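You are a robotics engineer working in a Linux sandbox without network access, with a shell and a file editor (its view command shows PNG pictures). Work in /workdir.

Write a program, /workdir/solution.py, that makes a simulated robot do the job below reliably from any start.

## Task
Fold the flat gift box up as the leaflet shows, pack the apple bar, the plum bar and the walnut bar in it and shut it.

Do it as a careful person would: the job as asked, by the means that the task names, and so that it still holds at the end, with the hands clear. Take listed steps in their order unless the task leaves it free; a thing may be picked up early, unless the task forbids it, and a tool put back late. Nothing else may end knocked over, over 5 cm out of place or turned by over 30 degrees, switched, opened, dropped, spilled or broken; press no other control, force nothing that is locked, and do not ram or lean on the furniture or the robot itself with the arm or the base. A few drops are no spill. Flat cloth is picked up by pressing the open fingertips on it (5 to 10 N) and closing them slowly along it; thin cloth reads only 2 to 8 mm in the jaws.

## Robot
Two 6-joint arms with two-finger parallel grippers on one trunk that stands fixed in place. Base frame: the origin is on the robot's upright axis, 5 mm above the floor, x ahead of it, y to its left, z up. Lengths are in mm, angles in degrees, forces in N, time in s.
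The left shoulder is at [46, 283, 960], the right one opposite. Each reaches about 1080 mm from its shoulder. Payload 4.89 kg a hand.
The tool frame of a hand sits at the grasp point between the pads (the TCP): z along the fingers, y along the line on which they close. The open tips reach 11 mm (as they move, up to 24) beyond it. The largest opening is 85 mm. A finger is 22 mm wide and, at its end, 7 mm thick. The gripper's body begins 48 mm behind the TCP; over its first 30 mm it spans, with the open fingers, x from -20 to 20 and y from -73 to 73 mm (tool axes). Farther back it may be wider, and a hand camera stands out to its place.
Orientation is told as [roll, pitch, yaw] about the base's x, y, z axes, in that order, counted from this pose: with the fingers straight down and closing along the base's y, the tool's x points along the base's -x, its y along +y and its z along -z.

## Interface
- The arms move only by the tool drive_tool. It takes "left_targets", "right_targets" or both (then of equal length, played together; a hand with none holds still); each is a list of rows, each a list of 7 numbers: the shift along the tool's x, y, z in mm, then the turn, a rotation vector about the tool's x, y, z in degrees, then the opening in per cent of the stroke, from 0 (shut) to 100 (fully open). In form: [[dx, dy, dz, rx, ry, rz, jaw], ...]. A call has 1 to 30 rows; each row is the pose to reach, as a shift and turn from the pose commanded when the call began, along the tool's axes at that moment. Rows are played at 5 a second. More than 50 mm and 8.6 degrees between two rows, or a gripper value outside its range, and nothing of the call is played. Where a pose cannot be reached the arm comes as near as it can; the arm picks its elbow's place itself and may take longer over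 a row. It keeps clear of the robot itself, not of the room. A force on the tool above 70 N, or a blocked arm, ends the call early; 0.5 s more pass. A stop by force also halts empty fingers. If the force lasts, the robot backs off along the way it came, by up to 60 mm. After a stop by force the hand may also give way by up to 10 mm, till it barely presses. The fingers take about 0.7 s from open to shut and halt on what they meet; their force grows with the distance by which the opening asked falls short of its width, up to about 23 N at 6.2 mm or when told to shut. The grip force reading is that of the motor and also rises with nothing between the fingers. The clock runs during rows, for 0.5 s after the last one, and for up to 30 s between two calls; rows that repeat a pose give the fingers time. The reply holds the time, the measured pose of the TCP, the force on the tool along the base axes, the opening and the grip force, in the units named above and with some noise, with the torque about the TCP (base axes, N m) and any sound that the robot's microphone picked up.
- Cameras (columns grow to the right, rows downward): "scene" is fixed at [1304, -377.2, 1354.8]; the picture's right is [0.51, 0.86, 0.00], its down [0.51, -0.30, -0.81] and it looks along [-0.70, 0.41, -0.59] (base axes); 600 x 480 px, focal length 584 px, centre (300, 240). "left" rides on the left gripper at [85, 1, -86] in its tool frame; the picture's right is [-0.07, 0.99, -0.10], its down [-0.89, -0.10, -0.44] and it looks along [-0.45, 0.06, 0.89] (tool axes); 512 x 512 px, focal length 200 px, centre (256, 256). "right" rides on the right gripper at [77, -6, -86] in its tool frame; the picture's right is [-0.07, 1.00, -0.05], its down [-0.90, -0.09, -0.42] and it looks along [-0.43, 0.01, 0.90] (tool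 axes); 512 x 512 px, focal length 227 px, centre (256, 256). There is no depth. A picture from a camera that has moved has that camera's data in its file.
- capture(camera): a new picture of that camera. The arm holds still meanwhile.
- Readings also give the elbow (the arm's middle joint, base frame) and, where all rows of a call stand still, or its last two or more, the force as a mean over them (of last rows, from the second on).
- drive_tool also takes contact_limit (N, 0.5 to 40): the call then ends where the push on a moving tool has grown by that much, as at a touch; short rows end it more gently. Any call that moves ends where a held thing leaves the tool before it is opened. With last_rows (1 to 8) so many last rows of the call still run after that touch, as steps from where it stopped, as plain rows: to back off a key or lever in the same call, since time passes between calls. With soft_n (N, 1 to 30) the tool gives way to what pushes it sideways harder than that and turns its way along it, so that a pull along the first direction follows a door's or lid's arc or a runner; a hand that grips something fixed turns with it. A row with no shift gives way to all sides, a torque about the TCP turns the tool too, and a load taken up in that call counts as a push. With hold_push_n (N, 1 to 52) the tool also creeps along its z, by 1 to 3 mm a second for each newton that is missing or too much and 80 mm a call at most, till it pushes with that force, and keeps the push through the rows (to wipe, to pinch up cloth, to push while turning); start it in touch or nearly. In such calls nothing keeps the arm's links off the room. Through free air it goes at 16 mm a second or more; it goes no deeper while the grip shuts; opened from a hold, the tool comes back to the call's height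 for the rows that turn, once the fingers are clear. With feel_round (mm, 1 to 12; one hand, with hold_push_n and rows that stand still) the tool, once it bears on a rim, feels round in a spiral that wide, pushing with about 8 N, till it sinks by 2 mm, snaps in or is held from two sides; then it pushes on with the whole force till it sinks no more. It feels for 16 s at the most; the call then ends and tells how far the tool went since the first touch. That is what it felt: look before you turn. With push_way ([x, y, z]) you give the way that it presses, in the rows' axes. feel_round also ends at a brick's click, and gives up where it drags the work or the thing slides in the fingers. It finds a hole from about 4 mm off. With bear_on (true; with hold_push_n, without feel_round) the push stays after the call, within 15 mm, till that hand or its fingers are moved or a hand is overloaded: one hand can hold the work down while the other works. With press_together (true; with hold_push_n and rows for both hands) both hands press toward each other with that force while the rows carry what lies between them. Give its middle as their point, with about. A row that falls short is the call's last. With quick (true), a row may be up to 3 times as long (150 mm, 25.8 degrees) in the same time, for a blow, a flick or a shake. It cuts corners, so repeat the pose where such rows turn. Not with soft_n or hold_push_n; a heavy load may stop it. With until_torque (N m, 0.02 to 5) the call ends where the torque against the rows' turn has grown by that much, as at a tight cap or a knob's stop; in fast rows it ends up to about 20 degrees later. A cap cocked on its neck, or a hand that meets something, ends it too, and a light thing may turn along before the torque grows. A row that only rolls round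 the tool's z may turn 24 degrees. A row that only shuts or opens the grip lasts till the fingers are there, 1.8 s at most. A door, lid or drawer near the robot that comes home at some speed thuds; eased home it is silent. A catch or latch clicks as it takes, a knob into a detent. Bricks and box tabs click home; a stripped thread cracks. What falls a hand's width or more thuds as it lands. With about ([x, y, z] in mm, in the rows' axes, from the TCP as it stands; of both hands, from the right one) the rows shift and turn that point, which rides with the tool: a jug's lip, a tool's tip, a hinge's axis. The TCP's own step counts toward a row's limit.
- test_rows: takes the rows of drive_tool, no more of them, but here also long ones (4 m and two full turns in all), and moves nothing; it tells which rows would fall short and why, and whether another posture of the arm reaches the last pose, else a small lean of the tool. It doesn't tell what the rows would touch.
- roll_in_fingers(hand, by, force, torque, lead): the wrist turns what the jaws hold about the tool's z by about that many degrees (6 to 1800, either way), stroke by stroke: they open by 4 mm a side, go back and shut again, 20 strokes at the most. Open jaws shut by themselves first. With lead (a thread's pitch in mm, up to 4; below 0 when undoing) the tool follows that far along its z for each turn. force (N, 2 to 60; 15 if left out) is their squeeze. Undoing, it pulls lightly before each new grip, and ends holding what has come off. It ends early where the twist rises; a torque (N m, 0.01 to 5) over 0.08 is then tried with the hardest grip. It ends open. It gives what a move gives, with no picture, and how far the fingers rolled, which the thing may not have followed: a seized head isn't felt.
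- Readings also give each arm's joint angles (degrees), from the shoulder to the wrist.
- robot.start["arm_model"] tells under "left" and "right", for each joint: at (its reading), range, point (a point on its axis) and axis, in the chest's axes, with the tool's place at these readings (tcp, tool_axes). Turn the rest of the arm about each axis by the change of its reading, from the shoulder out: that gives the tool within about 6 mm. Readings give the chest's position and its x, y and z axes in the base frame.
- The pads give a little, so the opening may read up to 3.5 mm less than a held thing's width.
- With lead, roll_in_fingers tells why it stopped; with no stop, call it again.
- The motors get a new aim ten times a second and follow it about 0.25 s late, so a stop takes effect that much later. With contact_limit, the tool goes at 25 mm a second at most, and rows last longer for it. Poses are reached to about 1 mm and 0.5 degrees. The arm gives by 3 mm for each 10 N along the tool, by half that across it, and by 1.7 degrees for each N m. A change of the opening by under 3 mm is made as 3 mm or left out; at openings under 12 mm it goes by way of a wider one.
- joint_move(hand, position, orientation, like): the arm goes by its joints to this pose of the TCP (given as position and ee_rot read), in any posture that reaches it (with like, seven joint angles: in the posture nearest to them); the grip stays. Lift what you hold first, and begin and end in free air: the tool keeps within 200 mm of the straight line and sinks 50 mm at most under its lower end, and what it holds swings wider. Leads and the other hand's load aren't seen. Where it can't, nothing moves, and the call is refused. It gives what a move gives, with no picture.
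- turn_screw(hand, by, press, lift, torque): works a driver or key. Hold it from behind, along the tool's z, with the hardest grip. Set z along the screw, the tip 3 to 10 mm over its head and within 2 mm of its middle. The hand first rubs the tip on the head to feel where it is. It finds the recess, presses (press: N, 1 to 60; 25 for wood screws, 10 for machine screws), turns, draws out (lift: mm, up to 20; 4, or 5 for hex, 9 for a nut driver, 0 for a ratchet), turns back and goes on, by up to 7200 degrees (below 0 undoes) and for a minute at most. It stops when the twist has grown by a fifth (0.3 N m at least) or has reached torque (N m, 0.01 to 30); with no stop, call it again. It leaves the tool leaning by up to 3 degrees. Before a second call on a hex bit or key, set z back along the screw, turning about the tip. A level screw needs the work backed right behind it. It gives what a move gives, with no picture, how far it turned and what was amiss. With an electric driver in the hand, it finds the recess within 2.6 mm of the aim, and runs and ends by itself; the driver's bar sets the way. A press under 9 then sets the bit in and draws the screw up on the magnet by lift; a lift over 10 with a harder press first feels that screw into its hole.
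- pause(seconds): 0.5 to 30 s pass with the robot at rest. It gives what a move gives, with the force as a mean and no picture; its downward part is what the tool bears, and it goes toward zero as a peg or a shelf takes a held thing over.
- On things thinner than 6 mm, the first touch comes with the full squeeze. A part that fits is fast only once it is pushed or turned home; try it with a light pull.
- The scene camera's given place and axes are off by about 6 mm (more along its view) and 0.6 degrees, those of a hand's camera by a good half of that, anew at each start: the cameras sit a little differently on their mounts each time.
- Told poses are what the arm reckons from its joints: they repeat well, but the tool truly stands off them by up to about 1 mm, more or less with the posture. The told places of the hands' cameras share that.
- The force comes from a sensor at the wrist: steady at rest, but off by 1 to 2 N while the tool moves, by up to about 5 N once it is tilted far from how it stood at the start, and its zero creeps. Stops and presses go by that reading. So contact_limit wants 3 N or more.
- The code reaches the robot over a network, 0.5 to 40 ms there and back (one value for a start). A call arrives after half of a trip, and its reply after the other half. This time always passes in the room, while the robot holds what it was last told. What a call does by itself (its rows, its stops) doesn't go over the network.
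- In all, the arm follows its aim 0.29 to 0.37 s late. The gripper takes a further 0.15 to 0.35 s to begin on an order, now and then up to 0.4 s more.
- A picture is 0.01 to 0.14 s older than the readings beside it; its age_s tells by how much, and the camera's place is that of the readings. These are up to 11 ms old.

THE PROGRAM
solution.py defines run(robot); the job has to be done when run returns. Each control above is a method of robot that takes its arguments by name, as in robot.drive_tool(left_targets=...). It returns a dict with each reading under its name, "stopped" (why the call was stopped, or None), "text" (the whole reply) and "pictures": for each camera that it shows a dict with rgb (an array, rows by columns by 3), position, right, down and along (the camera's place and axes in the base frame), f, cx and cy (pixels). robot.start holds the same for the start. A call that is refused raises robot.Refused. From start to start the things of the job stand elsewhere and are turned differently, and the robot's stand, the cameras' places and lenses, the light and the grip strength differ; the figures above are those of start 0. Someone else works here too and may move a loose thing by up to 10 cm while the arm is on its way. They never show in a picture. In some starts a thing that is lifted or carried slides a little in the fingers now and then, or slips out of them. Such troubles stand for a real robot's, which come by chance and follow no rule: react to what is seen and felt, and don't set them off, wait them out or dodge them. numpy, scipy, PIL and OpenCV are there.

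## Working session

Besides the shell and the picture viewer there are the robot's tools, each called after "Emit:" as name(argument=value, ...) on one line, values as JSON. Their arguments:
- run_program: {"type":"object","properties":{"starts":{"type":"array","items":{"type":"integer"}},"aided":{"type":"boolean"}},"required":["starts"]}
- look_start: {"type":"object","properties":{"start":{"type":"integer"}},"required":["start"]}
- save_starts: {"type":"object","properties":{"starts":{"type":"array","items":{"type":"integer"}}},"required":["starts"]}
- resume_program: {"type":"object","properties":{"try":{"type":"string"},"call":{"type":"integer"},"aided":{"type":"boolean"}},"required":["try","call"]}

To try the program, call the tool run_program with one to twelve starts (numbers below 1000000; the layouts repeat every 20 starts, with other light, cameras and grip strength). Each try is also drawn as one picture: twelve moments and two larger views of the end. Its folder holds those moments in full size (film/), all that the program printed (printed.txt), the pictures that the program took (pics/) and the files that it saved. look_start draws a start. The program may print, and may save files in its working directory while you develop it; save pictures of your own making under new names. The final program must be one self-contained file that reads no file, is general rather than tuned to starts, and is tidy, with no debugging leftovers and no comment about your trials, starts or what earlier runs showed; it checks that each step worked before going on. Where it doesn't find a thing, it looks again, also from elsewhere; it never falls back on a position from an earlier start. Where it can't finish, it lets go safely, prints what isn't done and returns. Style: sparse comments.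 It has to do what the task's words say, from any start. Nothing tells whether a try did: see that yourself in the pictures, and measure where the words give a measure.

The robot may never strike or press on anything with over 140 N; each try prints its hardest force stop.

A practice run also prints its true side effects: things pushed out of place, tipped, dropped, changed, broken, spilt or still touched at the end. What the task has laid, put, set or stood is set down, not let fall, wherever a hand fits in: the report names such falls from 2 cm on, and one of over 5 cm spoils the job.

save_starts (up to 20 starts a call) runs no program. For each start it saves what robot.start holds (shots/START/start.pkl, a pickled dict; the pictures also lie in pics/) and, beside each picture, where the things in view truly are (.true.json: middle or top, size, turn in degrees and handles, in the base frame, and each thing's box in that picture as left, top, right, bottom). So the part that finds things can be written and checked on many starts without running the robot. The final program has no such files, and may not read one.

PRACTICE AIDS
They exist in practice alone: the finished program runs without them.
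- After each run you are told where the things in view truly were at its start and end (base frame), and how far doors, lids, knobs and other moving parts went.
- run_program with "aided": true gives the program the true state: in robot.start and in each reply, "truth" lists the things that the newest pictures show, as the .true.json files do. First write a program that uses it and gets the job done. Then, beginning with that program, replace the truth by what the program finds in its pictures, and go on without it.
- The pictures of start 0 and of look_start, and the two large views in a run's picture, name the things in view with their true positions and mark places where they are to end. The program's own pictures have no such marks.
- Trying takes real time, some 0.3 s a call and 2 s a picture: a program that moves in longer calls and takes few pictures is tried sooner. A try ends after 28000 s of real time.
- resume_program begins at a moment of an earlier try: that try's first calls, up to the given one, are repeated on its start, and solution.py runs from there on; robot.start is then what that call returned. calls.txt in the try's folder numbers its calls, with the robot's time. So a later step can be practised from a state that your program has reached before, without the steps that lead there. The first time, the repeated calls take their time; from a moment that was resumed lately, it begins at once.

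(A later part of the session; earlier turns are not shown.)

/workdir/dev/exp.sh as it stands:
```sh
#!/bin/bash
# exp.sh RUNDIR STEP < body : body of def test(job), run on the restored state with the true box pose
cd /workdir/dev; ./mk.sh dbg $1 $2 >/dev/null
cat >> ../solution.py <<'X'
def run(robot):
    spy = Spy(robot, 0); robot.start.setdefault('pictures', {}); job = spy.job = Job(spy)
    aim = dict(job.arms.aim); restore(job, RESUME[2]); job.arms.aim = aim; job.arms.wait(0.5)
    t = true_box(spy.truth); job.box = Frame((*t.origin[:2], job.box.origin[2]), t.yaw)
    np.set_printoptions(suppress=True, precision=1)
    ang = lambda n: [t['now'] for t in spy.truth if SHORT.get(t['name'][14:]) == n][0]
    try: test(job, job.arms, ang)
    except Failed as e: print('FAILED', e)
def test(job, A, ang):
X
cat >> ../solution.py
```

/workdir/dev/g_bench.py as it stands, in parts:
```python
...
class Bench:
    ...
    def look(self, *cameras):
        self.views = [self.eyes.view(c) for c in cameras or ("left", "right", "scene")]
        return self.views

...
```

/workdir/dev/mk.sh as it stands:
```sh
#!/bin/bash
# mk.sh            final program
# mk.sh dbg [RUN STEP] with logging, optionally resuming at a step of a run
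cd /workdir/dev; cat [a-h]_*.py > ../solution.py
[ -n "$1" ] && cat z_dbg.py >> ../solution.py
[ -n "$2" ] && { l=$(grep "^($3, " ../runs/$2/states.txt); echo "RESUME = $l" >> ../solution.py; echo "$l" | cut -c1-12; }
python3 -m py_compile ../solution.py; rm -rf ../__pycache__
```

View /workdir/runs/052_start42/film.png

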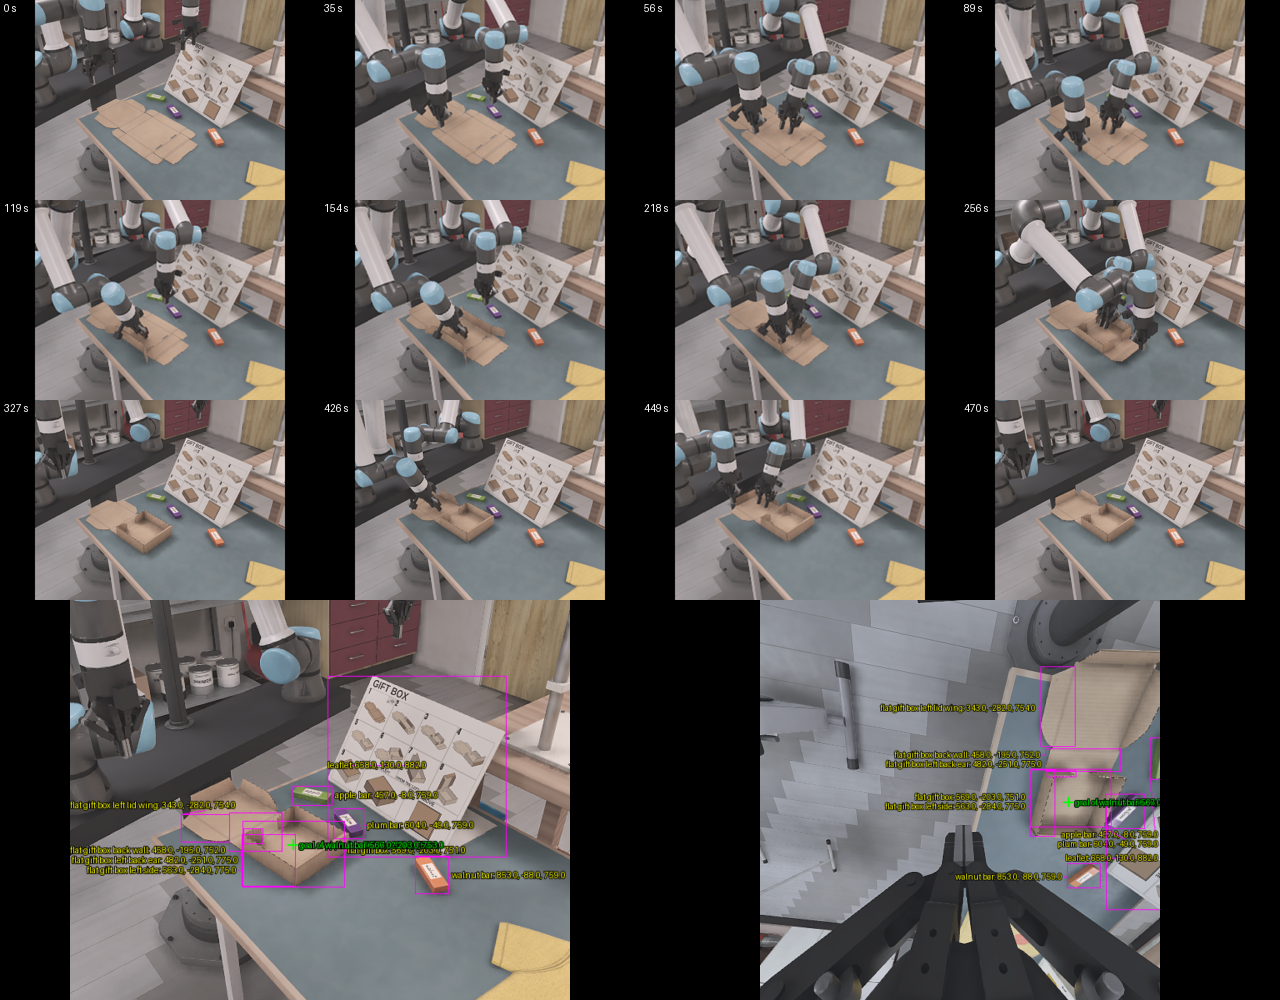

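```bash
cd /workdir && grep -B2 'passed its limit' runs/*/log.txt | cut -c1-250 | sed 's/; the commanded pose.*//' | tail -40; ls runs/052_start42 runs/052_start42/film; sed -n 284,294p runs/052_start42/calls.txt | cut -c1-400; ls runs/052_start42/pics | tail -12
```

```text
runs/013_start40/log.txt-51 fold_ear 127s l(-15.0,10.9,6.8) F(0.9,-2.2,25.5) g48 r(74.4,41.8,26.4) F(-0.7,0.4,0.8) |
runs/013_start40/log.txt-52 fold_ear 129s r(55.8,103.2,75.5) F(0.1,0.1,0.0) | RBE=102
runs/013_start40/log.txt:53 fold_ear 131s r(113.6,-120.0,40.2) F(1.1,-0.6,3.0) | RFE=-1 stops so far: 1, the hardest at 70 N stopped in row 8 (right hand): the force on the tool passed its limit at 70 N (the readings are from after the stop); the com
--
runs/031_start15/log.txt-1 survey 4s r(114.7,20.2,199.7) F(0.2,0.2,0.0) | B(2,2,3,0d)
runs/031_start15/log.txt-2 survey 7s l(-116.8,31.4,229.7) F(1.6,-1.0,3.1) g10 | B(80,-43,3,-13d) a(-41,82,10,-108d) w(1,208,10,-103d) stopped in row 11 (left hand): the held thing left the tool
runs/031_start15/log.txt:3 survey 8s l(-112.0,29.5,230.8) F(0.5,2.7,4.4) g6 r(114.8,20.1,199.9) F(0.1,-0.1,0.4) | stops so far: 1, the hardest at 80 N stopped in row 1 (left hand): the force on the tool passed its limit at 80 N (the readings are from
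--
runs/031_start5/log.txt-114 pry 188s r(0.2,-197.9,2.2) F(-0.1,0.0,0.4) |
runs/031_start5/log.txt-115 pry 189s r(-0.5,-197.7,0.6) F(-1.6,-0.8,5.4) |
runs/031_start5/log.txt:116 pry 190s r(0.6,-192.2,0.9) F(0.4,0.1,0.1) | stops so far: 1, the hardest at 70 N stopped in row 4 (right hand): the force on the tool passed its limit at 70 N (the readings are from after the stop)
--
runs/031_start6/log.txt-288 lift_off 466s r(-19.0,-72.6,215.8) F(0.3,0.8,-1.8) g53 |
runs/031_start6/log.txt-289 park 467s l(-33.3,60.0,141.5) F(-2.1,-0.2,-2.2) g20 | left hand out of reach, approached as far as the arm can: row 1 (row 1: joint 3 at its end (1 is at the shoulder); short by 11.0 mm and 0.0 degrees)
runs/031_start6/log.txt:290 park 469s l(-152.5,-110.1,207.1) F(-2.9,0.3,-1.0) g11 | stops so far: 1, the hardest at 98 N stopped in row 8 (right hand): the force on the tool passed its limit at 98 N (the readings are from after the stop) (hand on the
--
runs/034_start14/log.txt-4 survey cap right |
runs/034_start14/log.txt-5 survey 10s r(105.1,-0.4,110.5) F(1.5,-0.1,0.5) |
runs/034_start14/log.txt:6 survey 11s l(-107.4,16.2,210.3) F(2.3,1.8,2.5) g50 | p(-168,116,5,87d) w(-175,0,5,-93d) LEAF(-150,132,150,84d,tilt54) stops so far: 1, the hardest at 81 N stopped in row 6 (left hand): the force on the tool passed its limit
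--
runs/037_start8/log.txt-79 butt 107s r(143.8,0.1,2.2) F(-1.3,0.3,-0.4) |
runs/037_start8/log.txt-80 butt 109s r(144.0,-0.1,-0.4) F(-2.0,-1.6,3.3) |
runs/037_start8/log.txt:81 butt 111s r(137.8,0.8,-0.1) F(-1.5,-1.5,3.1) | B(-2,2,2,-0d) stops so far: 1, the hardest at 70 N stopped in row 7 (left hand): the force on the tool passed its limit at 70 N (the readings are from after the stop); the comm
--
runs/039_start31/log.txt-76 feel_level 96s r(145.2,-0.4,12.1) F(-0.3,-0.2,0.2) |
runs/039_start31/log.txt-77 pry 98s r(144.2,0.1,0.1) F(37.0,-4.7,1.1) |
runs/039_start31/log.txt:78 pry 100s r(139.2,0.8,1.5) F(-0.6,-0.7,0.6) | B(-4,3,2,0d) stops so far: 1, the hardest at 70 N stopped in row 5 (left hand): the force on the tool passed its limit at 70 N (the readings are from after the stop); the comman
--
runs/052_start42/log.txt-287 pry 453s r(-131.3,230.6,40.3) F(-0.1,1.3,0.0) | B(-2,-3,6,-0d,tilt1)
runs/052_start42/log.txt-288 approach 454s r(-131.5,230.8,1.8) F(0.1,0.5,-0.7) |
runs/052_start42/log.txt:289 approach 456s r(-131.8,231.4,1.3) F(-0.1,3.7,-2.3) | stops so far: 1, the hardest at 142 N stopped in row 3 (right hand): the force on the tool passed its limit at 142 N (the readings are from after the stop); the command
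runs/052_start42/log.txt-FAILED the right hand was held up
runs/052_start42/log.txt:290 lift_off 456s l(14.5,197.5,8.3) F(0.5,-0.4,0.6) g45 | BW=2 stops so far: 2, the hardest at 142 N stopped in row 1 (right hand): the force on the tool passed its limit at 73 N (the readings are from after the stop); the co
runs/052_start42:
calls.txt
film
film.png
log.txt
pics
printed.txt
solution.py
states.txt

runs/052_start42/film:
00_0s.png
01_35s.png
02_56s.png
03_89s.png
04_119s.png
05_154s.png
06_218s.png
07_256s.png
08_327s.png
09_426s.png
10_449s.png
11_470s.png
284 450.7 s capture
285 450.8 s capture
286 450.8 s capture
287 453.4 s drive_tool
288 454.4 s drive_tool
289 455.7 s drive_tool
290 456.3 s drive_tool
291 458.1 s drive_tool
292 459.7 s drive_tool
293 466.5 s drive_tool
294 470.1 s drive_tool
319_right.json
319_right.png
320_left.json
320_left.png
321_right.json
321_right.png
322_scene.json
322_scene.png
331_scene.json
331_scene.png
332_right.json
332_right.png
```

```bash
cd /workdir/dev && ./exp.sh 052_start42 5 <<'E'
    job.look()
    R = A.robot
    print({k: v for k, v in A.reply.items() if k.startswith('right')})
    for i in range(6):
        r = R.drive_tool(right_targets=[[0,0,0.8,0,0,0,0]]*3)
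        print(r['right_position'], r['right_wrist_force'], r['right_ft_torque'], r['right_finger_gap'], r['right_grasp_force'], r['stopped'])
E
```

```text
(no output)
```

Emit:
resume_program(try="052_start42", call=288, aided=true)

```text
start 42: the program ran to its end; ended at 463 s after 13 calls; force stops 0; side effects: orchard box lid is still touched; picture: runs/053_start42/film.png
truly, at the start (base frame, mm): flat gift box middle [625.0, -230.0, 751.0], turned 85.0 degrees; apple bar middle [457.0, -8.0, 759.0], turned 15.0 degrees; flat gift box inside top [623.0, -229.0, 753.0], turned 85.0 degrees; plum bar middle [604.0, -49.0, 759.0], turned -26.0 degrees; walnut bar middle [853.0, -88.0, 759.0], turned -36.0 degrees; leaflet middle [658.0, 130.0, 882.0], turned -14.0 degrees; flat gift box left back ear middle [506.0, -325.0, 751.0], turned to 0.0 degrees (shut 90.0, open 0.0); flat gift box left lid wing middle [398.0, -306.0, 751.0], turned to 0.0 degrees (shut 90.0, open 0.0); flat gift box left side middle [616.0, -335.0, 751.0], turned to 0.0 degrees (shut 90.0, open 0.0); flat gift box back wall middle [514.0, -220.0, 751.0], turned to -0.0 degrees (shut 90.0, open 0.0); flat gift box lid middle [409.0, -211.0, 751.0], turned to 0.0 degrees (shut 90.0, open 0.0); flat gift box left front ear middle [728.0, -344.0, 751.0], turned to -0.0 degrees (shut 90.0, open 0.0); flat gift box right back ear middle [524.0, -115.0, 751.0], turned to 0.0 degrees (shut 90.0, open 0.0); flat gift box lid flap middle [309.0, -203.0, 751.0], turned to -0.0 degrees (shut 90.0, open 0.0); flat gift box right side middle [634.0, -124.0, 751.0], turned to 0.0 degrees (shut 90.0, open 0.0); flat gift box right lid wing middle [414.0, -116.0, 751.0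], turned to 0.0 degrees (shut 90.0, open 0.0)
truly, at the end (base frame, mm): flat gift box middle [568.0, -202.0, 754.0], turned 86.0 degrees; apple bar middle [457.0, -8.0, 759.0], turned 15.0 degrees; flat gift box inside top [566.0, -202.0, 755.0], turned 86.0 degrees; plum bar middle [604.0, -49.0, 759.0], turned -26.0 degrees; walnut bar middle [853.0, -88.0, 759.0], turned -36.0 degrees; flat gift box lid middle [352.0, -187.0, 751.0], turned to 0.0 degrees (shut 90.0, open 0.0); flat gift box left lid wing middle [342.0, -282.0, 751.0], turned to 0.1 degrees (shut 90.0, open 0.0); flat gift box right lid wing middle [355.0, -106.0, 770.0], turned to 80.6 degrees (shut 90.0, open 0.0); flat gift box back wall middle [457.0, -194.0, 751.0], turned to 1.4 degrees (shut 90.0, open 0.0); flat gift box lid flap middle [266.0, -180.0, 770.0], turned to 76.7 degrees (shut 90.0, open 0.0); flat gift box right back ear middle [488.0, -142.0, 776.0], turned to 89.4 degrees (shut 90.0, open 0.0); flat gift box left back ear middle [480.0, -250.0, 775.0], turned to 90.0 degrees (shut 90.0, open 0.0); flat gift box right side middle [573.0, -121.0, 778.0], turned to 89.4 degrees (shut 90.0, open 0.0); flat gift box left side middle [561.0, -283.0, 778.0], turned to 91.0 degrees (shut 90.0, open 0.0); flat gift box wall top middle [650.0, -208.0, 804.0], turned to 90.9 degrees (shut 90.0, open 0.0); flat gift box front wall middle [654.0, -209.0, 780.0], turned to 89.4 degrees (shut 90.0, open 0.0)
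truly, parts that move: flat gift box left back ear turns from 90 (shut) to 0 (open) degrees: 0 at the start, -60.6 to 160 on the way, 90 at the end; flat gift box left lid wing turns from 90 (shut) to 0 (open) degrees: 0 at the start, 0 to 0.1 on the way, 0.1 at the end; flat gift box left side turns from 90 (shut) to 0 (open) degrees: 0 at the start, 0 to 155.3 on the way, 91 at the end; flat gift box back wall turns from 90 (shut) to 0 (open) degrees: -0 at the start, -0.7 to 87.6 on the way, 1.4 at the end; flat gift box lid turns from 90 (shut) to 0 (open) degrees: 0 at the start, -1.3 to 2.3 on the way, 0 at the end; flat gift box left front ear turns from 90 (shut) to 0 (open) degrees: -0 at the start, -60.7 to 154.9 on the way, 89.6 at the end; flat gift box right back ear turns from 90 (shut) to 0 (open) degrees: 0 at the start, -52.6 to 161.5 on the way, 89.4 at the end; flat gift box lid flap turns from 90 (shut) to 0 (open) degrees: -0 at the start, -6.8 to 135.3 on the way, 76.7 at the end
{'right_position': [326.2, -316.4, 774.5], 'right_ee_rot': [-0.1, 0.1, 86.2], 'right_wrist_force': [-0.3, -0.1, -0.7], 'right_mean force': [-0.36, 0.05, -0.76], 'right_ft_torque': [0.0, -0.06, 0.0], 'right_finger_gap': 0.0, 'right_grasp_force': 26.3, 'right_joint angles': [-6.7, 2.5, 0.0, 157.5, 160.0, 90.0, -92.9], 'right_elbow': [79.1, -415.2, 1385.0]}
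[326.5, -316.8, 773.8] [-0.3, 0.2, -0.2] [-0.03, -0.04, -0.02] 0.0 26.3 None
[326.1, -316.6, 773.3] [-0.5, -0.1, 1.1] [0.01, -0.07, -0.01] 0.0 26.7 None
[326.1, -316.6, 773.3] [-0.6, -0.2, 1.0] [0.01, -0.08, -0.01] 0.0 26.7 None
[326.2, -316.6, 773.3] [-2.9, -2.9, 6.4] [-0.01, -0.02, 0.01] 0.0 26.5 None
[326.2, -316.6, 773.3] [-3.7, -3.2, 9.9] [0.01, 0.01, 0.01] 0.0 26.6 None
[326.2, -316.6, 773.3] [-3.7, -3.4, 9.8] [0.04, -0.02, 0.0] 0.0 26.3 None
```

```bash
cd /workdir && cut -c1-250 runs/053_start42/log.txt; ls runs/053_start42/pics | tail; cat dev/mont.py
```

```text
1 run cap left | B(-2,-8,6,0d,tilt1) RW=81 BW=1 FLAP=77 RBE=89 LBE=90 RS=90 LS=91 IW=88 RFE=90
2 run cap right |
3 run cap scene | WT=91 FW=89
4 run 456s l(12.3,192.6,7.2) F(2.6,3.2,35.8) g48 r(-134.7,224.1,1.9) F(-0.1,0.3,-0.7) |
5 run cap left | B(0,-0,6,0d,tilt1)
6 run cap right |
7 run cap scene |
8 run 457s r(-131.6,232.3,1.2) F(0.2,0.3,-0.2) |
9 run 458s r(-131.4,232.8,0.7) F(-0.1,0.5,1.1) |
10 run 459s r(-131.4,232.8,0.7) F(-0.2,0.6,1.0) |
11 run 460s r(-131.4,232.7,0.7) F(-3.1,2.7,6.4) |
12 run 462s r(-131.4,232.7,0.7) F(-3.5,3.5,9.9) |
13 run 463s r(-131.4,232.7,0.7) F(-3.7,3.4,9.8) |
332_right.json
332_right.png
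333_scene.json
333_scene.png
335_left.json
335_left.png
336_right.json
336_right.png
337_scene.json
337_scene.png
import sys, glob
from PIL import Image, ImageDraw
# usage: mont.py out cols scale files...
out, cols, sc = sys.argv[1], int(sys.argv[2]), float(sys.argv[3])
fs = sys.argv[4:]
ims = []
for f in fs:
    im = Image.open(f).convert('RGB')
    if 'left' in f or 'right' in f: im = im.rotate(180)
    im = im.resize((int(im.width*sc), int(im.height*sc)), Image.LANCZOS)
    ImageDraw.Draw(im).text((3,3), f.split('/')[-1], fill=(255,255,0))
    ims.append(im)
w = max(i.width for i in ims); h = max(i.height for i in ims)
M = Image.new('RGB', (w*cols, h*((len(ims)+cols-1)//cols)))
for k, im in enumerate(ims): M.paste(im, (k%cols*w, k//cols*h))
M.save(out)
```

```bash
cd /workdir/dev && ./exp.sh 052_start42 5 <<'E'
    R = A.robot
    for i in range(25):
        r = R.drive_tool(right_targets=[[0,0,1.6*k,0,0,0,0] for k in (1,2,3)])
        if r['stopped']: print(i, r['text']); break
        r = R.drive_tool(right_targets=[[0.3*np.random.randn(),0.3*np.random.randn(),-4.8,0,0,0,0]]*2)
        if r['stopped']: print(i, r['text']); break
E
rm -f /tmp/m.png; python3 mont.py /tmp/m.png 3 1 ../runs/053_start42/pics/33[567]*.png
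```

```text
(no output)
```

Emit:
resume_program(try="052_start42", call=288)

```text
start 42: the program crashed; ended at 455 s after 4 calls; force stops 0; side effects: orchard box lid is still touched; picture: runs/054_start42/film.png
truly, at the start (base frame, mm): flat gift box middle [625.0, -230.0, 751.0], turned 85.0 degrees; apple bar middle [457.0, -8.0, 759.0], turned 15.0 degrees; flat gift box inside top [623.0, -229.0, 753.0], turned 85.0 degrees; plum bar middle [604.0, -49.0, 759.0], turned -26.0 degrees; walnut bar middle [853.0, -88.0, 759.0], turned -36.0 degrees; leaflet middle [658.0, 130.0, 882.0], turned -14.0 degrees; flat gift box left back ear middle [506.0, -325.0, 751.0], turned to 0.0 degrees (shut 90.0, open 0.0); flat gift box left lid wing middle [398.0, -306.0, 751.0], turned to 0.0 degrees (shut 90.0, open 0.0); flat gift box left side middle [616.0, -335.0, 751.0], turned to 0.0 degrees (shut 90.0, open 0.0); flat gift box back wall middle [514.0, -220.0, 751.0], turned to -0.0 degrees (shut 90.0, open 0.0); flat gift box lid middle [409.0, -211.0, 751.0], turned to 0.0 degrees (shut 90.0, open 0.0); flat gift box left front ear middle [728.0, -344.0, 751.0], turned to -0.0 degrees (shut 90.0, open 0.0); flat gift box right back ear middle [524.0, -115.0, 751.0], turned to 0.0 degrees (shut 90.0, open 0.0); flat gift box lid flap middle [309.0, -203.0, 751.0], turned to -0.0 degrees (shut 90.0, open 0.0); flat gift box right side middle [634.0, -124.0, 751.0], turned to 0.0 degrees (shut 90.0, open 0.0); flat gift box right lid wing middle [414.0, -116.0, 751.0], turned to 0.0 degrees (shut 90.0, open 0.0)
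truly, at the end (base frame, mm): flat gift box middle [568.0, -202.0, 754.0], turned 86.0 degrees; apple bar middle [457.0, -8.0, 759.0], turned 15.0 degrees; flat gift box inside top [566.0, -202.0, 755.0], turned 86.0 degrees; plum bar middle [604.0, -49.0, 759.0], turned -26.0 degrees; walnut bar middle [853.0, -88.0, 759.0], turned -36.0 degrees; flat gift box lid middle [352.0, -186.0, 751.0], turned to 0.0 degrees (shut 90.0, open 0.0); flat gift box left lid wing middle [342.0, -282.0, 751.0], turned to 0.1 degrees (shut 90.0, open 0.0); flat gift box right lid wing middle [355.0, -106.0, 770.0], turned to 80.6 degrees (shut 90.0, open 0.0); flat gift box back wall middle [457.0, -194.0, 751.0], turned to 1.4 degrees (shut 90.0, open 0.0); flat gift box lid flap middle [266.0, -180.0, 770.0], turned to 76.7 degrees (shut 90.0, open 0.0); flat gift box right back ear middle [488.0, -142.0, 776.0], turned to 89.4 degrees (shut 90.0, open 0.0); flat gift box left back ear middle [480.0, -250.0, 775.0], turned to 90.0 degrees (shut 90.0, open 0.0); flat gift box right side middle [573.0, -121.0, 778.0], turned to 89.5 degrees (shut 90.0, open 0.0); flat gift box left side middle [561.0, -283.0, 778.0], turned to 91.0 degrees (shut 90.0, open 0.0); flat gift box wall top middle [650.0, -208.0, 804.0], turned to 90.9 degrees (shut 90.0, open 0.0); flat gift box front wall middle [653.0, -209.0, 780.0], turned to 89.4 degrees (shut 90.0, open 0.0)
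truly, parts that move: flat gift box left back ear turns from 90 (shut) to 0 (open) degrees: 0 at the start, 0 to 90 on the way, 90 at the end; flat gift box left lid wing turns from 90 (shut) to 0 (open) degrees: 0 at the start, 0 to 0.1 on the way, 0.1 at the end; flat gift box left side turns from 90 (shut) to 0 (open) degrees: 0 at the start, 0 to 91 on the way, 91 at the end; flat gift box back wall turns from 90 (shut) to 0 (open) degrees: -0 at the start, -0 to 1.4 on the way, 1.4 at the end; flat gift box lid turns from 90 (shut) to 0 (open) degrees: 0 at the start, 0 to 0 on the way, 0 at the end; flat gift box left front ear turns from 90 (shut) to 0 (open) degrees: -0 at the start, -0 to -0 on the way, -0 at the end; flat gift box right back ear turns from 90 (shut) to 0 (open) degrees: 0 at the start, 0 to 89.4 on the way, 89.4 at the end; flat gift box lid flap turns from 90 (shut) to 0 (open) degrees: -0 at the start, -0 to 76.7 on the way, 76.7 at the end
Traceback (most recent call last):
  File "solution.py", line 1609, in run
    t = true_box(spy.truth); job.box = Frame((*t.origin[:2], job.box.origin[2]), t.yaw)
  File "solution.py", line 1510, in true_box
    T = {t['name'].replace('flat gift box','').strip(): t for t in T}
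                                                                   ^
TypeError: 'NoneType' object is not iterable
```

```bash
cd /workdir && cut -c1-250 runs/054_start42/log.txt | head -30
```

```text
1 run cap left
2 run cap right
3 run cap scene
4 run 456s l(12.3,192.6,7.2) F(2.6,3.2,35.8) g48 r(-134.7,224.1,1.9) F(-0.1,0.3,-0.7)
```

View /tmp/m.png

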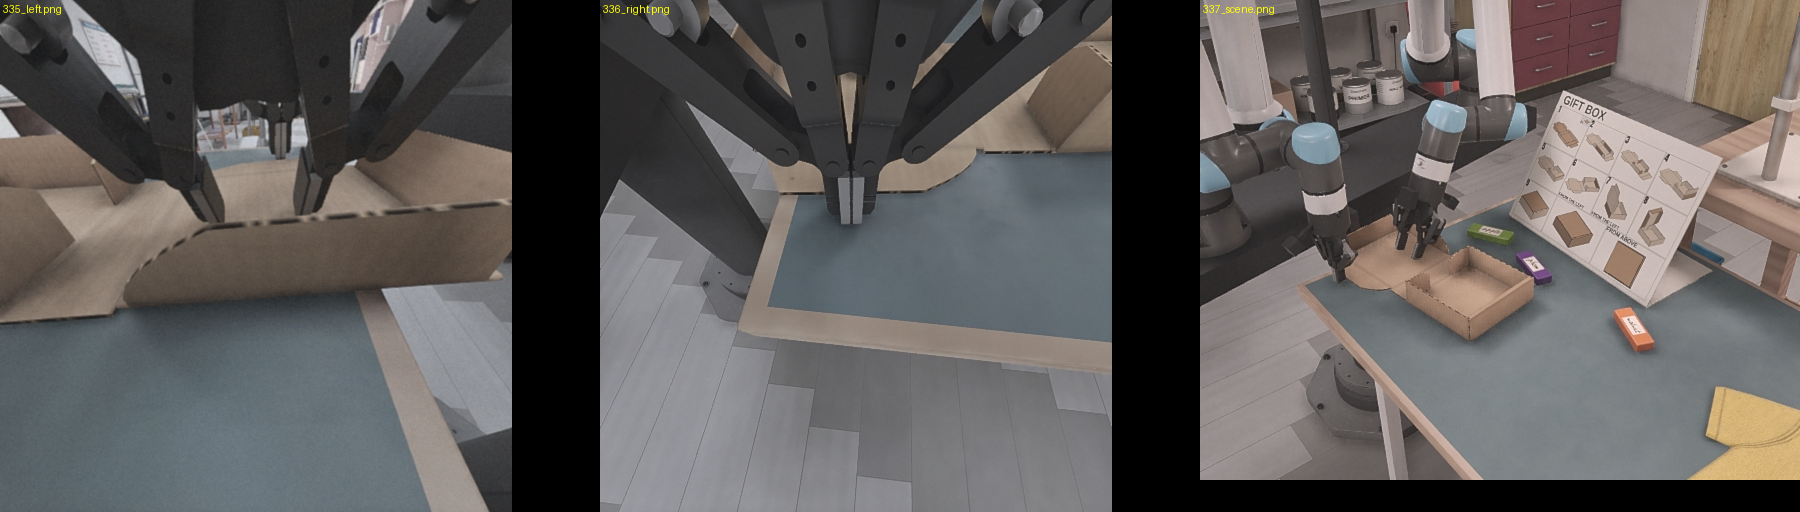

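```bash
cd /workdir/dev && ls && wc -l *.py && cat mk.sh exp.sh
```

```text
a_core.py
b_blank.py
c_vision.py
d_reach.py
e_motion.py
exp.sh
f_poses.py
g_bench.py
h_job.py
lf.py
lg
mk.sh
mock.py
mont.py
off.py
old
prys.py
sm
st
sub.py
top.py
tv.py
vis.py
z_dbg.py
   98 a_core.py
   91 b_blank.py
  311 c_vision.py
   81 d_reach.py
   95 e_motion.py
  138 f_poses.py
  223 g_bench.py
  465 h_job.py
   24 lf.py
   50 mock.py
   16 mont.py
   24 off.py
   11 prys.py
    4 sub.py
   23 top.py
   16 tv.py
   21 vis.py
  102 z_dbg.py
 1793 total
#!/bin/bash
# mk.sh            final program
# mk.sh dbg [RUN STEP] with logging, optionally resuming at a step of a run
cd /workdir/dev; cat [a-h]_*.py > ../solution.py
[ -n "$1" ] && cat z_dbg.py >> ../solution.py
[ -n "$2" ] && { l=$(grep "^($3, " ../runs/$2/states.txt); echo "RESUME = $l" >> ../solution.py; echo "$l" | cut -c1-12; }
python3 -m py_compile ../solution.py; rm -rf ../__pycache__
#!/bin/bash
# exp.sh RUNDIR STEP < body : body of def test(job), run on the restored state with the true box pose
cd /workdir/dev; ./mk.sh dbg $1 $2 >/dev/null
cat >> ../solution.py <<'X'
def run(robot):
    spy = Spy(robot, 0); robot.start.setdefault('pictures', {}); job = spy.job = Job(spy)
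    aim = dict(job.arms.aim); restore(job, RESUME[2]); job.arms.aim = aim; job.arms.wait(0.5)
    t = true_box(spy.truth); job.box = Frame((*t.origin[:2], job.box.origin[2]), t.yaw)
    np.set_printoptions(suppress=True, precision=1)
    ang = lambda n: [t['now'] for t in spy.truth if SHORT.get(t['name'][14:]) == n][0]
    try: test(job, job.arms, ang)
    except Failed as e: print('FAILED', e)
def test(job, A, ang):
X
cat >> ../solution.py
```

```bash
cd /workdir/dev && cat a_core.py b_blank.py d_reach.py e_motion.py
```

```text
"""Fold a flat mailer box, pack three bars in it and shut it."""
import re
from collections import namedtuple
from itertools import product

import cv2
import numpy as np
from scipy.optimize import least_squares
from scipy.spatial.transform import Rotation

Pose = namedtuple("Pose", "pos rot gap")
X, Y, UP = np.eye(3)
FULL_GAP = 85.0


class Failed(Exception):
    pass


def vec(*a):
    return np.array(a, float)


def unit(v):
    return np.asarray(v, float) / np.linalg.norm(v)


def sin(deg):
    return np.sin(np.radians(deg))


def cos(deg):
    return np.cos(np.radians(deg))


def turn(axis, deg):
    return Rotation.from_rotvec(unit(axis) * deg, degrees=True).as_matrix()


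def wrap(deg, period=360.0):
    return (deg + period / 2) % period - period / 2


def sweep(first, last, step):
    return np.linspace(first, last, int(np.ceil(abs(last - first) / step)) + 1)


def lean(toward, deg):
    """Finger direction of a hand that leans this way from the vertical."""
    return -unit(toward) * sin(deg) - UP * cos(deg)


def tip_reach(gap):
    """How far the fingertips stand beyond the TCP at this opening."""
    return np.sqrt(57.5 ** 2 - (gap / 2 - 5.6) ** 2) - 33.0


def moved(pose, by):
    return pose._replace(pos=pose.pos + by)


def raised(pose, level):
    return moved(pose, UP * max(0, level - pose.pos[2]))


def between(a, b, t, twist=0.0):
    spin = Rotation.from_matrix(a.rot.T @ b.rot).as_rotvec()
    return Pose(a.pos + t * (b.pos - a.pos), a.rot @ Rotation.from_rotvec(t * spin).as_matrix() @ turn(UP, t * twist),
                a.gap + t * (b.gap - a.gap))


class Frame:
    """A level frame on the table."""

    def __init__(self, origin, yaw):
        self.origin, self.yaw = np.array(origin, float), float(yaw)
        self.axes = turn(UP, yaw)

    def world(self, p):
        return self.origin + np.asarray(p, float) @ self.axes.T

    def local(self, p):
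        return (np.asarray(p, float) - self.origin) @ self.axes

    def sub(self, p, yaw=0.0):
        return Frame(self.world(p), self.yaw + yaw)

    def place(self, pose):
        return Pose(self.world(pose.pos), self.axes @ pose.rot, pose.gap)

    def pose(self, point, fingers, camera, gap=0.0, offset=(0, 0, 0)):
        """Tool pose that puts the fingertips' middle (plus a tool-axes offset) at a local point."""
        z = unit(fingers)
        x = unit(camera - z * (z @ camera))
        rot = self.axes @ np.column_stack([x, np.cross(z, x), z])
        return Pose(self.world(point) - rot @ (vec(*offset) + UP * tip_reach(gap)), rot, gap)


# ---------------------------------------------------------------- the box's pattern
# Box frame: u across the base, v from the front wall toward the lid, w up from the table.

CARD = 3.0
SIDE_U, EAR_V, END_V, WALL = 81.5, 83.2, 86.6, 48.0
INNER_LENGTH = 52.3
LID_V, LID_LENGTH, WING_U, RIM = 134.6, 163.3, 77.0, 40.0
FLAP_V = LID_V + LID_LENGTH
Slab = namedtuple("Slab", "rot shift outline sure")


def pattern():
    """For each panel its parent, the way it points from its crease, and its flat outline."""
    def strip(v0, v1, u0, u1):
        return [(u0, v0), (u1, v1), (-u1, v1), (-u0, v0)]

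    panels = {
        "base": (None, Y, strip(-END_V, END_V, SIDE_U, SIDE_U)),
        "front": ("base", -Y, strip(-END_V, -134.5, 83, 83)),
        "top": ("front", -Y, strip(-134.5, -141.4, 79, 79)),
        "inner": ("top", -Y, strip(-141.4, -187, 79, 76)),
        "back": ("base", Y, strip(END_V, LID_V, SIDE_U, SIDE_U)),
        "lid": ("back", Y, strip(LID_V, FLAP_V, WING_U, WING_U)),
        "flap": ("lid", Y, strip(FLAP_V, FLAP_V + RIM, 72, 61)),
    }
    wing = [(77, 140), (91, 147), (103, 159), (112, 173), (117, 187), (117, 277), (77, 293)]
    for s in (1, -1):
        panels["side", s] = ("base", X * s, [(s * SIDE_U, EAR_V), (s * 129.5, EAR_V),
                                             (s * 129.5, -EAR_V), (s * SIDE_U, -EAR_V)])
        panels["wing", s] = ("lid", X * s, [(s * u, v) for u, v in wing])
        for e, end in ((1, 138), (-1, 142)):
            ear = [(84.5, EAR_V), (128, EAR_V), (128, end - 16), (118, end), (84.5, end)]
            panels["ear", s, e] = (("side", s), Y * e, [(s * u, e * v) for u, v in ear])
    return panels


PANELS = pattern()


def folded(folds):
    """Where each panel lies in the box frame at these crease angles."""
    slabs = {None: Slab(np.eye(3), np.zeros(3), None, True)}
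    for name, (parent, outward, outline) in PANELS.items():
        angle, on = folds.get(name, 0), slabs[parent]
        hinge, spin = vec(*outline[0], CARD / 2), turn(np.cross(outward, UP), angle)
        slabs[name] = Slab(on.rot @ spin, on.shift + on.rot @ (hinge - spin @ hinge),
                           cv2.convexHull(np.float32(outline))[:, 0].astype(float), on.sure and angle in (0, 90))
    del slabs[None]
    return slabs


def on_slab(slab, flat, w=CARD / 2):
    return np.c_[flat, np.full(len(flat), w)] @ slab.rot.T + slab.shift


def within(outline, flat):
    edges, to = np.roll(outline, -1, 0) - outline, flat[..., None, :] - outline
    return (edges[:, 0] * to[..., 1] - edges[:, 1] * to[..., 0] >= -1e-6).all(-1)


def along_outline(outline, step):
    """Points along a polygon's edges, and the edges' directions there."""
    points, ways = [], []
    for a, b in zip(outline, np.roll(outline, -1, 0)):
        count = int(np.linalg.norm(b - a) / step) + 1
        points += [a + (b - a) * (i + 0.5) / count for i in range(count)]
        ways += [unit(b - a)] * count
    return np.array(points), np.array(ways)


def rim_points(slabs, step=10):
    return np.vstack([on_slab(s, along_outline(s.outline, step)[0]) for s in slabs.values()])


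def face_points(slab, step=5):
    (u0, v0), (u1, v1) = slab.outline.min(0), slab.outline.max(0)
    flat = np.mgrid[u0 + 3:u1 - 2:step, v0 + 3:v1 - 2:step].reshape(2, -1).T
    return on_slab(slab, flat[within(slab.outline, flat)])


def strikes(slabs, eye, rays):
    """Which rays from the eye (box frame) may meet the card; panels at an unsure angle count as thick."""
    struck = np.zeros(rays.shape[:-1], bool)
    for slab in slabs.values():
        origin, ways = (eye - slab.shift) @ slab.rot, rays @ slab.rot
        for w in (0, CARD / 2, CARD) if slab.sure else (-8, CARD / 2, CARD + 8):
            far = (w - origin[2]) / (ways[..., 2] + 1e-12)
            struck |= (far > 0) & within(slab.outline, origin[:2] + far[..., None] * ways[..., :2])
    return struck


# ---------------------------------------------------------------- reach

BASES = {"left": vec(60, 420, 960), "right": vec(60, -420, 960)}
UPPER_ARM, FOREARM, WRIST_SIDE, WRIST_LINK, TOOL_LENGTH = 425.0, 392.0, 134.0, 100.0, 242.0
HAND_BALLS = np.array([(0, 0, 8, 15), (0, 20, -30, 22), (0, -20, -30, 22), (0, 45, -62, 24), (0, -45, -62, 24),
                       (0, 0, -95, 42), (-20, 0, -130, 42), (0, 0, -170, 45), (0, 0, -215, 45), (78, 0, -100, 26)], float)
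LEAFLET_HALF, LEAFLET_SLOPE = 210.0, vec(0, 153, 265)
Posture = namedtuple("Posture", "spare roll balls radii")


def posture(hand, pos, rot):
    """Reach to spare (mm), wrist roll and covering balls of an arm at any array of tool poses."""
    def dot(a, b):
        return (a * b).sum(-1)

    side, base = (1 if hand == "left" else -1), BASES[hand]
    fingers = rot[..., 2]
    centre = pos - TOOL_LENGTH * fingers - base
    radius = np.maximum(np.hypot(centre[..., 0], centre[..., 1]), WRIST_SIDE)
    pan = np.arctan2(centre[..., 1], centre[..., 0]) + side * np.arcsin(WRIST_SIDE / radius)
    ahead = np.stack([np.cos(pan), np.sin(pan), 0 * pan], -1)
    left = np.cross(UP, ahead)
    link = np.cross(fingers, left)
    link /= np.linalg.norm(link, axis=-1, keepdims=True)
    knee = centre - WRIST_LINK * link
    out, up = dot(knee, ahead), knee[..., 2]
    span = np.hypot(out, up)
    rise = np.arctan2(up, out) + np.arccos(np.clip(
        (UPPER_ARM ** 2 + span ** 2 - FOREARM ** 2) / (2 * UPPER_ARM * span), -1, 1))
    elbow = UPPER_ARM * (ahead * np.cos(rise)[..., None] + UP * np.sin(rise)[..., None])
    wrist, inward = knee + side * 127 * left, -side * 138 * left
    links = [(inward, inward + elbow, 70, 9), (inward + elbow, elbow, 74, 4), (elbow, wrist, 64, 10),
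             (wrist + side * 20 * left, wrist, 64, 1), (wrist, knee, 57, 4), (knee, centre, 57, 3),
             (centre, centre - 20 * fingers, 57, 2)]
    balls = [base + a + t * (b - a) for a, b, _, count in links for t in np.linspace(0, 1, count)]
    balls += [pos + rot @ ball[:3] for ball in HAND_BALLS]
    radii = np.r_[[r for _, _, r, count in links for _ in range(count)], HAND_BALLS[:, 3]]
    roll = np.degrees(np.arctan2(dot(rot[..., 1], link), -dot(rot[..., 0], link)))
    trunk = base[0] + np.minimum(knee[..., 0], centre[..., 0]) - np.interp(up, [-120, -100, -88], [210, 180, 130])
    shoulder = out - np.interp(up, [-120, -80, 20, 130], [178, 150, 150, 97])
    spare = np.minimum.reduce([UPPER_ARM + FOREARM - span, shoulder, trunk, 4 * (175 - np.abs(roll))])
    return Posture(spare, roll, np.stack(balls, -2), radii)


def leaflet_gap(leaflet, points):
    if leaflet is None:
        return np.full(points.shape[:-1], np.inf)
    p = leaflet.local(points)
    height = np.clip(p @ LEAFLET_SLOPE / (LEAFLET_SLOPE @ LEAFLET_SLOPE), 0, 1)
    nearest = np.clip(p[..., :1], -LEAFLET_HALF, LEAFLET_HALF) * X + height[..., None] * LEAFLET_SLOPE
    return np.linalg.norm(p - nearest, axis=-1)


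def arms_gap(one, other):
    """The room between two arms, less a margin round their thick links."""
    radii = one.radii + 25 * (one.radii > 60)
    return np.min([(np.linalg.norm(one.balls - other.balls[..., [i], :], axis=-1) - radii).min(-1) - radius
                   for i, radius in enumerate(radii)], 0)


def lack(value, wanted):
    return np.maximum(wanted - value, 0) ** 2


def stacked(poses):
    return np.array([p.pos for p in poses]), np.array([p.rot for p in poses])


def bar_gap(bar, points):
    beyond = np.abs(bar.frame.local(points)) - (bar.length / 2, bar.width / 2, BAR_HEIGHT)
    return np.linalg.norm(np.maximum(beyond, 0), axis=-1) + np.minimum(beyond.max(-1), 0)


def finger_points(pose):
    """Points on the outside of the fingertips and knuckles."""
    levels = [(11, 0, 0), (11, 13, 6), (18, 31, 43)]
    points = [(x * half, y * (pose.gap / 2 + out), tip_reach(pose.gap) - up)
              for half, out, up in levels for x in (-1, 0, 1) for y in (-1, 1)]
    return pose.pos + np.array(points) @ pose.rot.T


# ---------------------------------------------------------------- motion

class Arms:
    def __init__(self, robot):
        self.robot, self.reply = robot, robot.start
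        self.aim = {h: self.measured(h) for h in ("left", "right")}
        self.heard = ""

    def measured(self, hand):
        rot = Rotation.from_euler("xyz", self.reply[hand + "_ee_rot"], degrees=True).as_matrix()
        return Pose(vec(*self.reply[hand + "_position"]), rot @ np.diag([-1.0, 1.0, -1.0]),
                    float(np.clip(self.reply[hand + "_finger_gap"], 0, FULL_GAP)))

    def force(self, hand):
        return vec(*self.reply[hand + "_wrist_force"])

    def tip(self, hand):
        now = self.measured(hand)
        return now.pos + now.rot[:, 2] * tip_reach(now.gap)

    def wait(self, seconds):
        self.reply = self.robot.pause(seconds=seconds)
        self.heard += self.reply["text"]

    def rows(self, paths, step):
        rows = {h: [] for h in paths}
        last = {h: self.aim[h] for h in paths}
        for i in range(max(map(len, paths.values()))):
            goal = {h: path[min(i, len(path) - 1)] for h, path in paths.items()}
            count = max(max(np.linalg.norm(goal[h].pos - last[h].pos) / step,
                            np.degrees(Rotation.from_matrix(last[h].rot.T @ goal[h].rot).magnitude()) / 8.3) for h in paths)
            count = max(1, int(np.ceil(count - 1e-6)))
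            for h in paths:
                rows[h] += [between(last[h], goal[h], (k + 1) / count) for k in range(count)]
            last = goal
        return rows

    def play(self, chunk, options):
        targets = {}
        for h, poses in chunk.items():
            start, self.aim[h] = self.aim[h], poses[-1]
            targets[h + "_targets"] = [
                [*map(float, (p.pos - start.pos) @ start.rot),
                 *map(float, Rotation.from_matrix(start.rot.T @ p.rot).as_rotvec(degrees=True)),
                 float(np.clip(100 * p.gap / FULL_GAP, 0, 100))] for p in poses]
        self.reply = self.robot.drive_tool(**targets, **options)
        self.heard += self.reply["text"]
        if self.reply["stopped"] or "short by" in self.reply["text"]:
            for h in self.aim if self.reply["stopped"] else chunk:
                self.aim[h] = self.measured(h)._replace(gap=self.aim[h].gap)
            return False
        return True

    def drive(self, paths, step=40.0, carrying=False, **options):
        """Move the hands through lists of poses. False if the move was cut short."""
        rows, before, shortfalls = self.rows(paths, step), dict(self.aim), 0
        for _ in range(40):
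            done, count = 30, max(map(len, rows.values()))
            if not self.play({h: r[:30] for h, r in rows.items()}, options):
                short = re.search(r"\(row (\d+):.*?short by ([\d.]+) mm", self.reply["text"])
                # Card that springs away from empty fingers stops both arms like a lost load.
                lost = re.search(r"row (\d+).*left the tool", self.reply["text"])
                if lost and not carrying:
                    done, rows = int(lost[1]) - 1, {h: rows.get(h, [before[h]] * count) for h in before}
                elif short and float(short[2]) < 25 and shortfalls < 8 and not self.reply["stopped"]:
                    done, shortfalls = int(short[1]), shortfalls + 1
                else:
                    return False
            if done >= count:
                return True
            rows = self.rows({h: r[done:] for h, r in rows.items()}, 45)
        return False

    def go(self, hand, *poses, step=40.0):
        if not self.drive({hand: list(poses)}, step):
            raise Failed(f"the {hand} hand was held up")

    def shift(self, hand, by, step=40.0):
        self.go(hand, moved(self.aim[hand], by), step=step)

    def grip(self, hand, gap):
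        self.go(hand, *[self.aim[hand]._replace(gap=gap)] * 2)

    def press(self, hand, way, force, most, free=None):
        """Creep along `way`, at most so many mm, until pushing with about `force`. Gives the push."""
        free = self.force(hand) if free is None else free
        gone, push = 0.0, (free - self.force(hand)) @ way
        while push < 0.8 * force and gone < most:
            stride = min(max(0.8, 0.36 * (force - push)), most - gone + 0.01)
            self.shift(hand, way * stride, step=3.0)
            gone += stride
            push = (free - self.force(hand)) @ way
        return push
```

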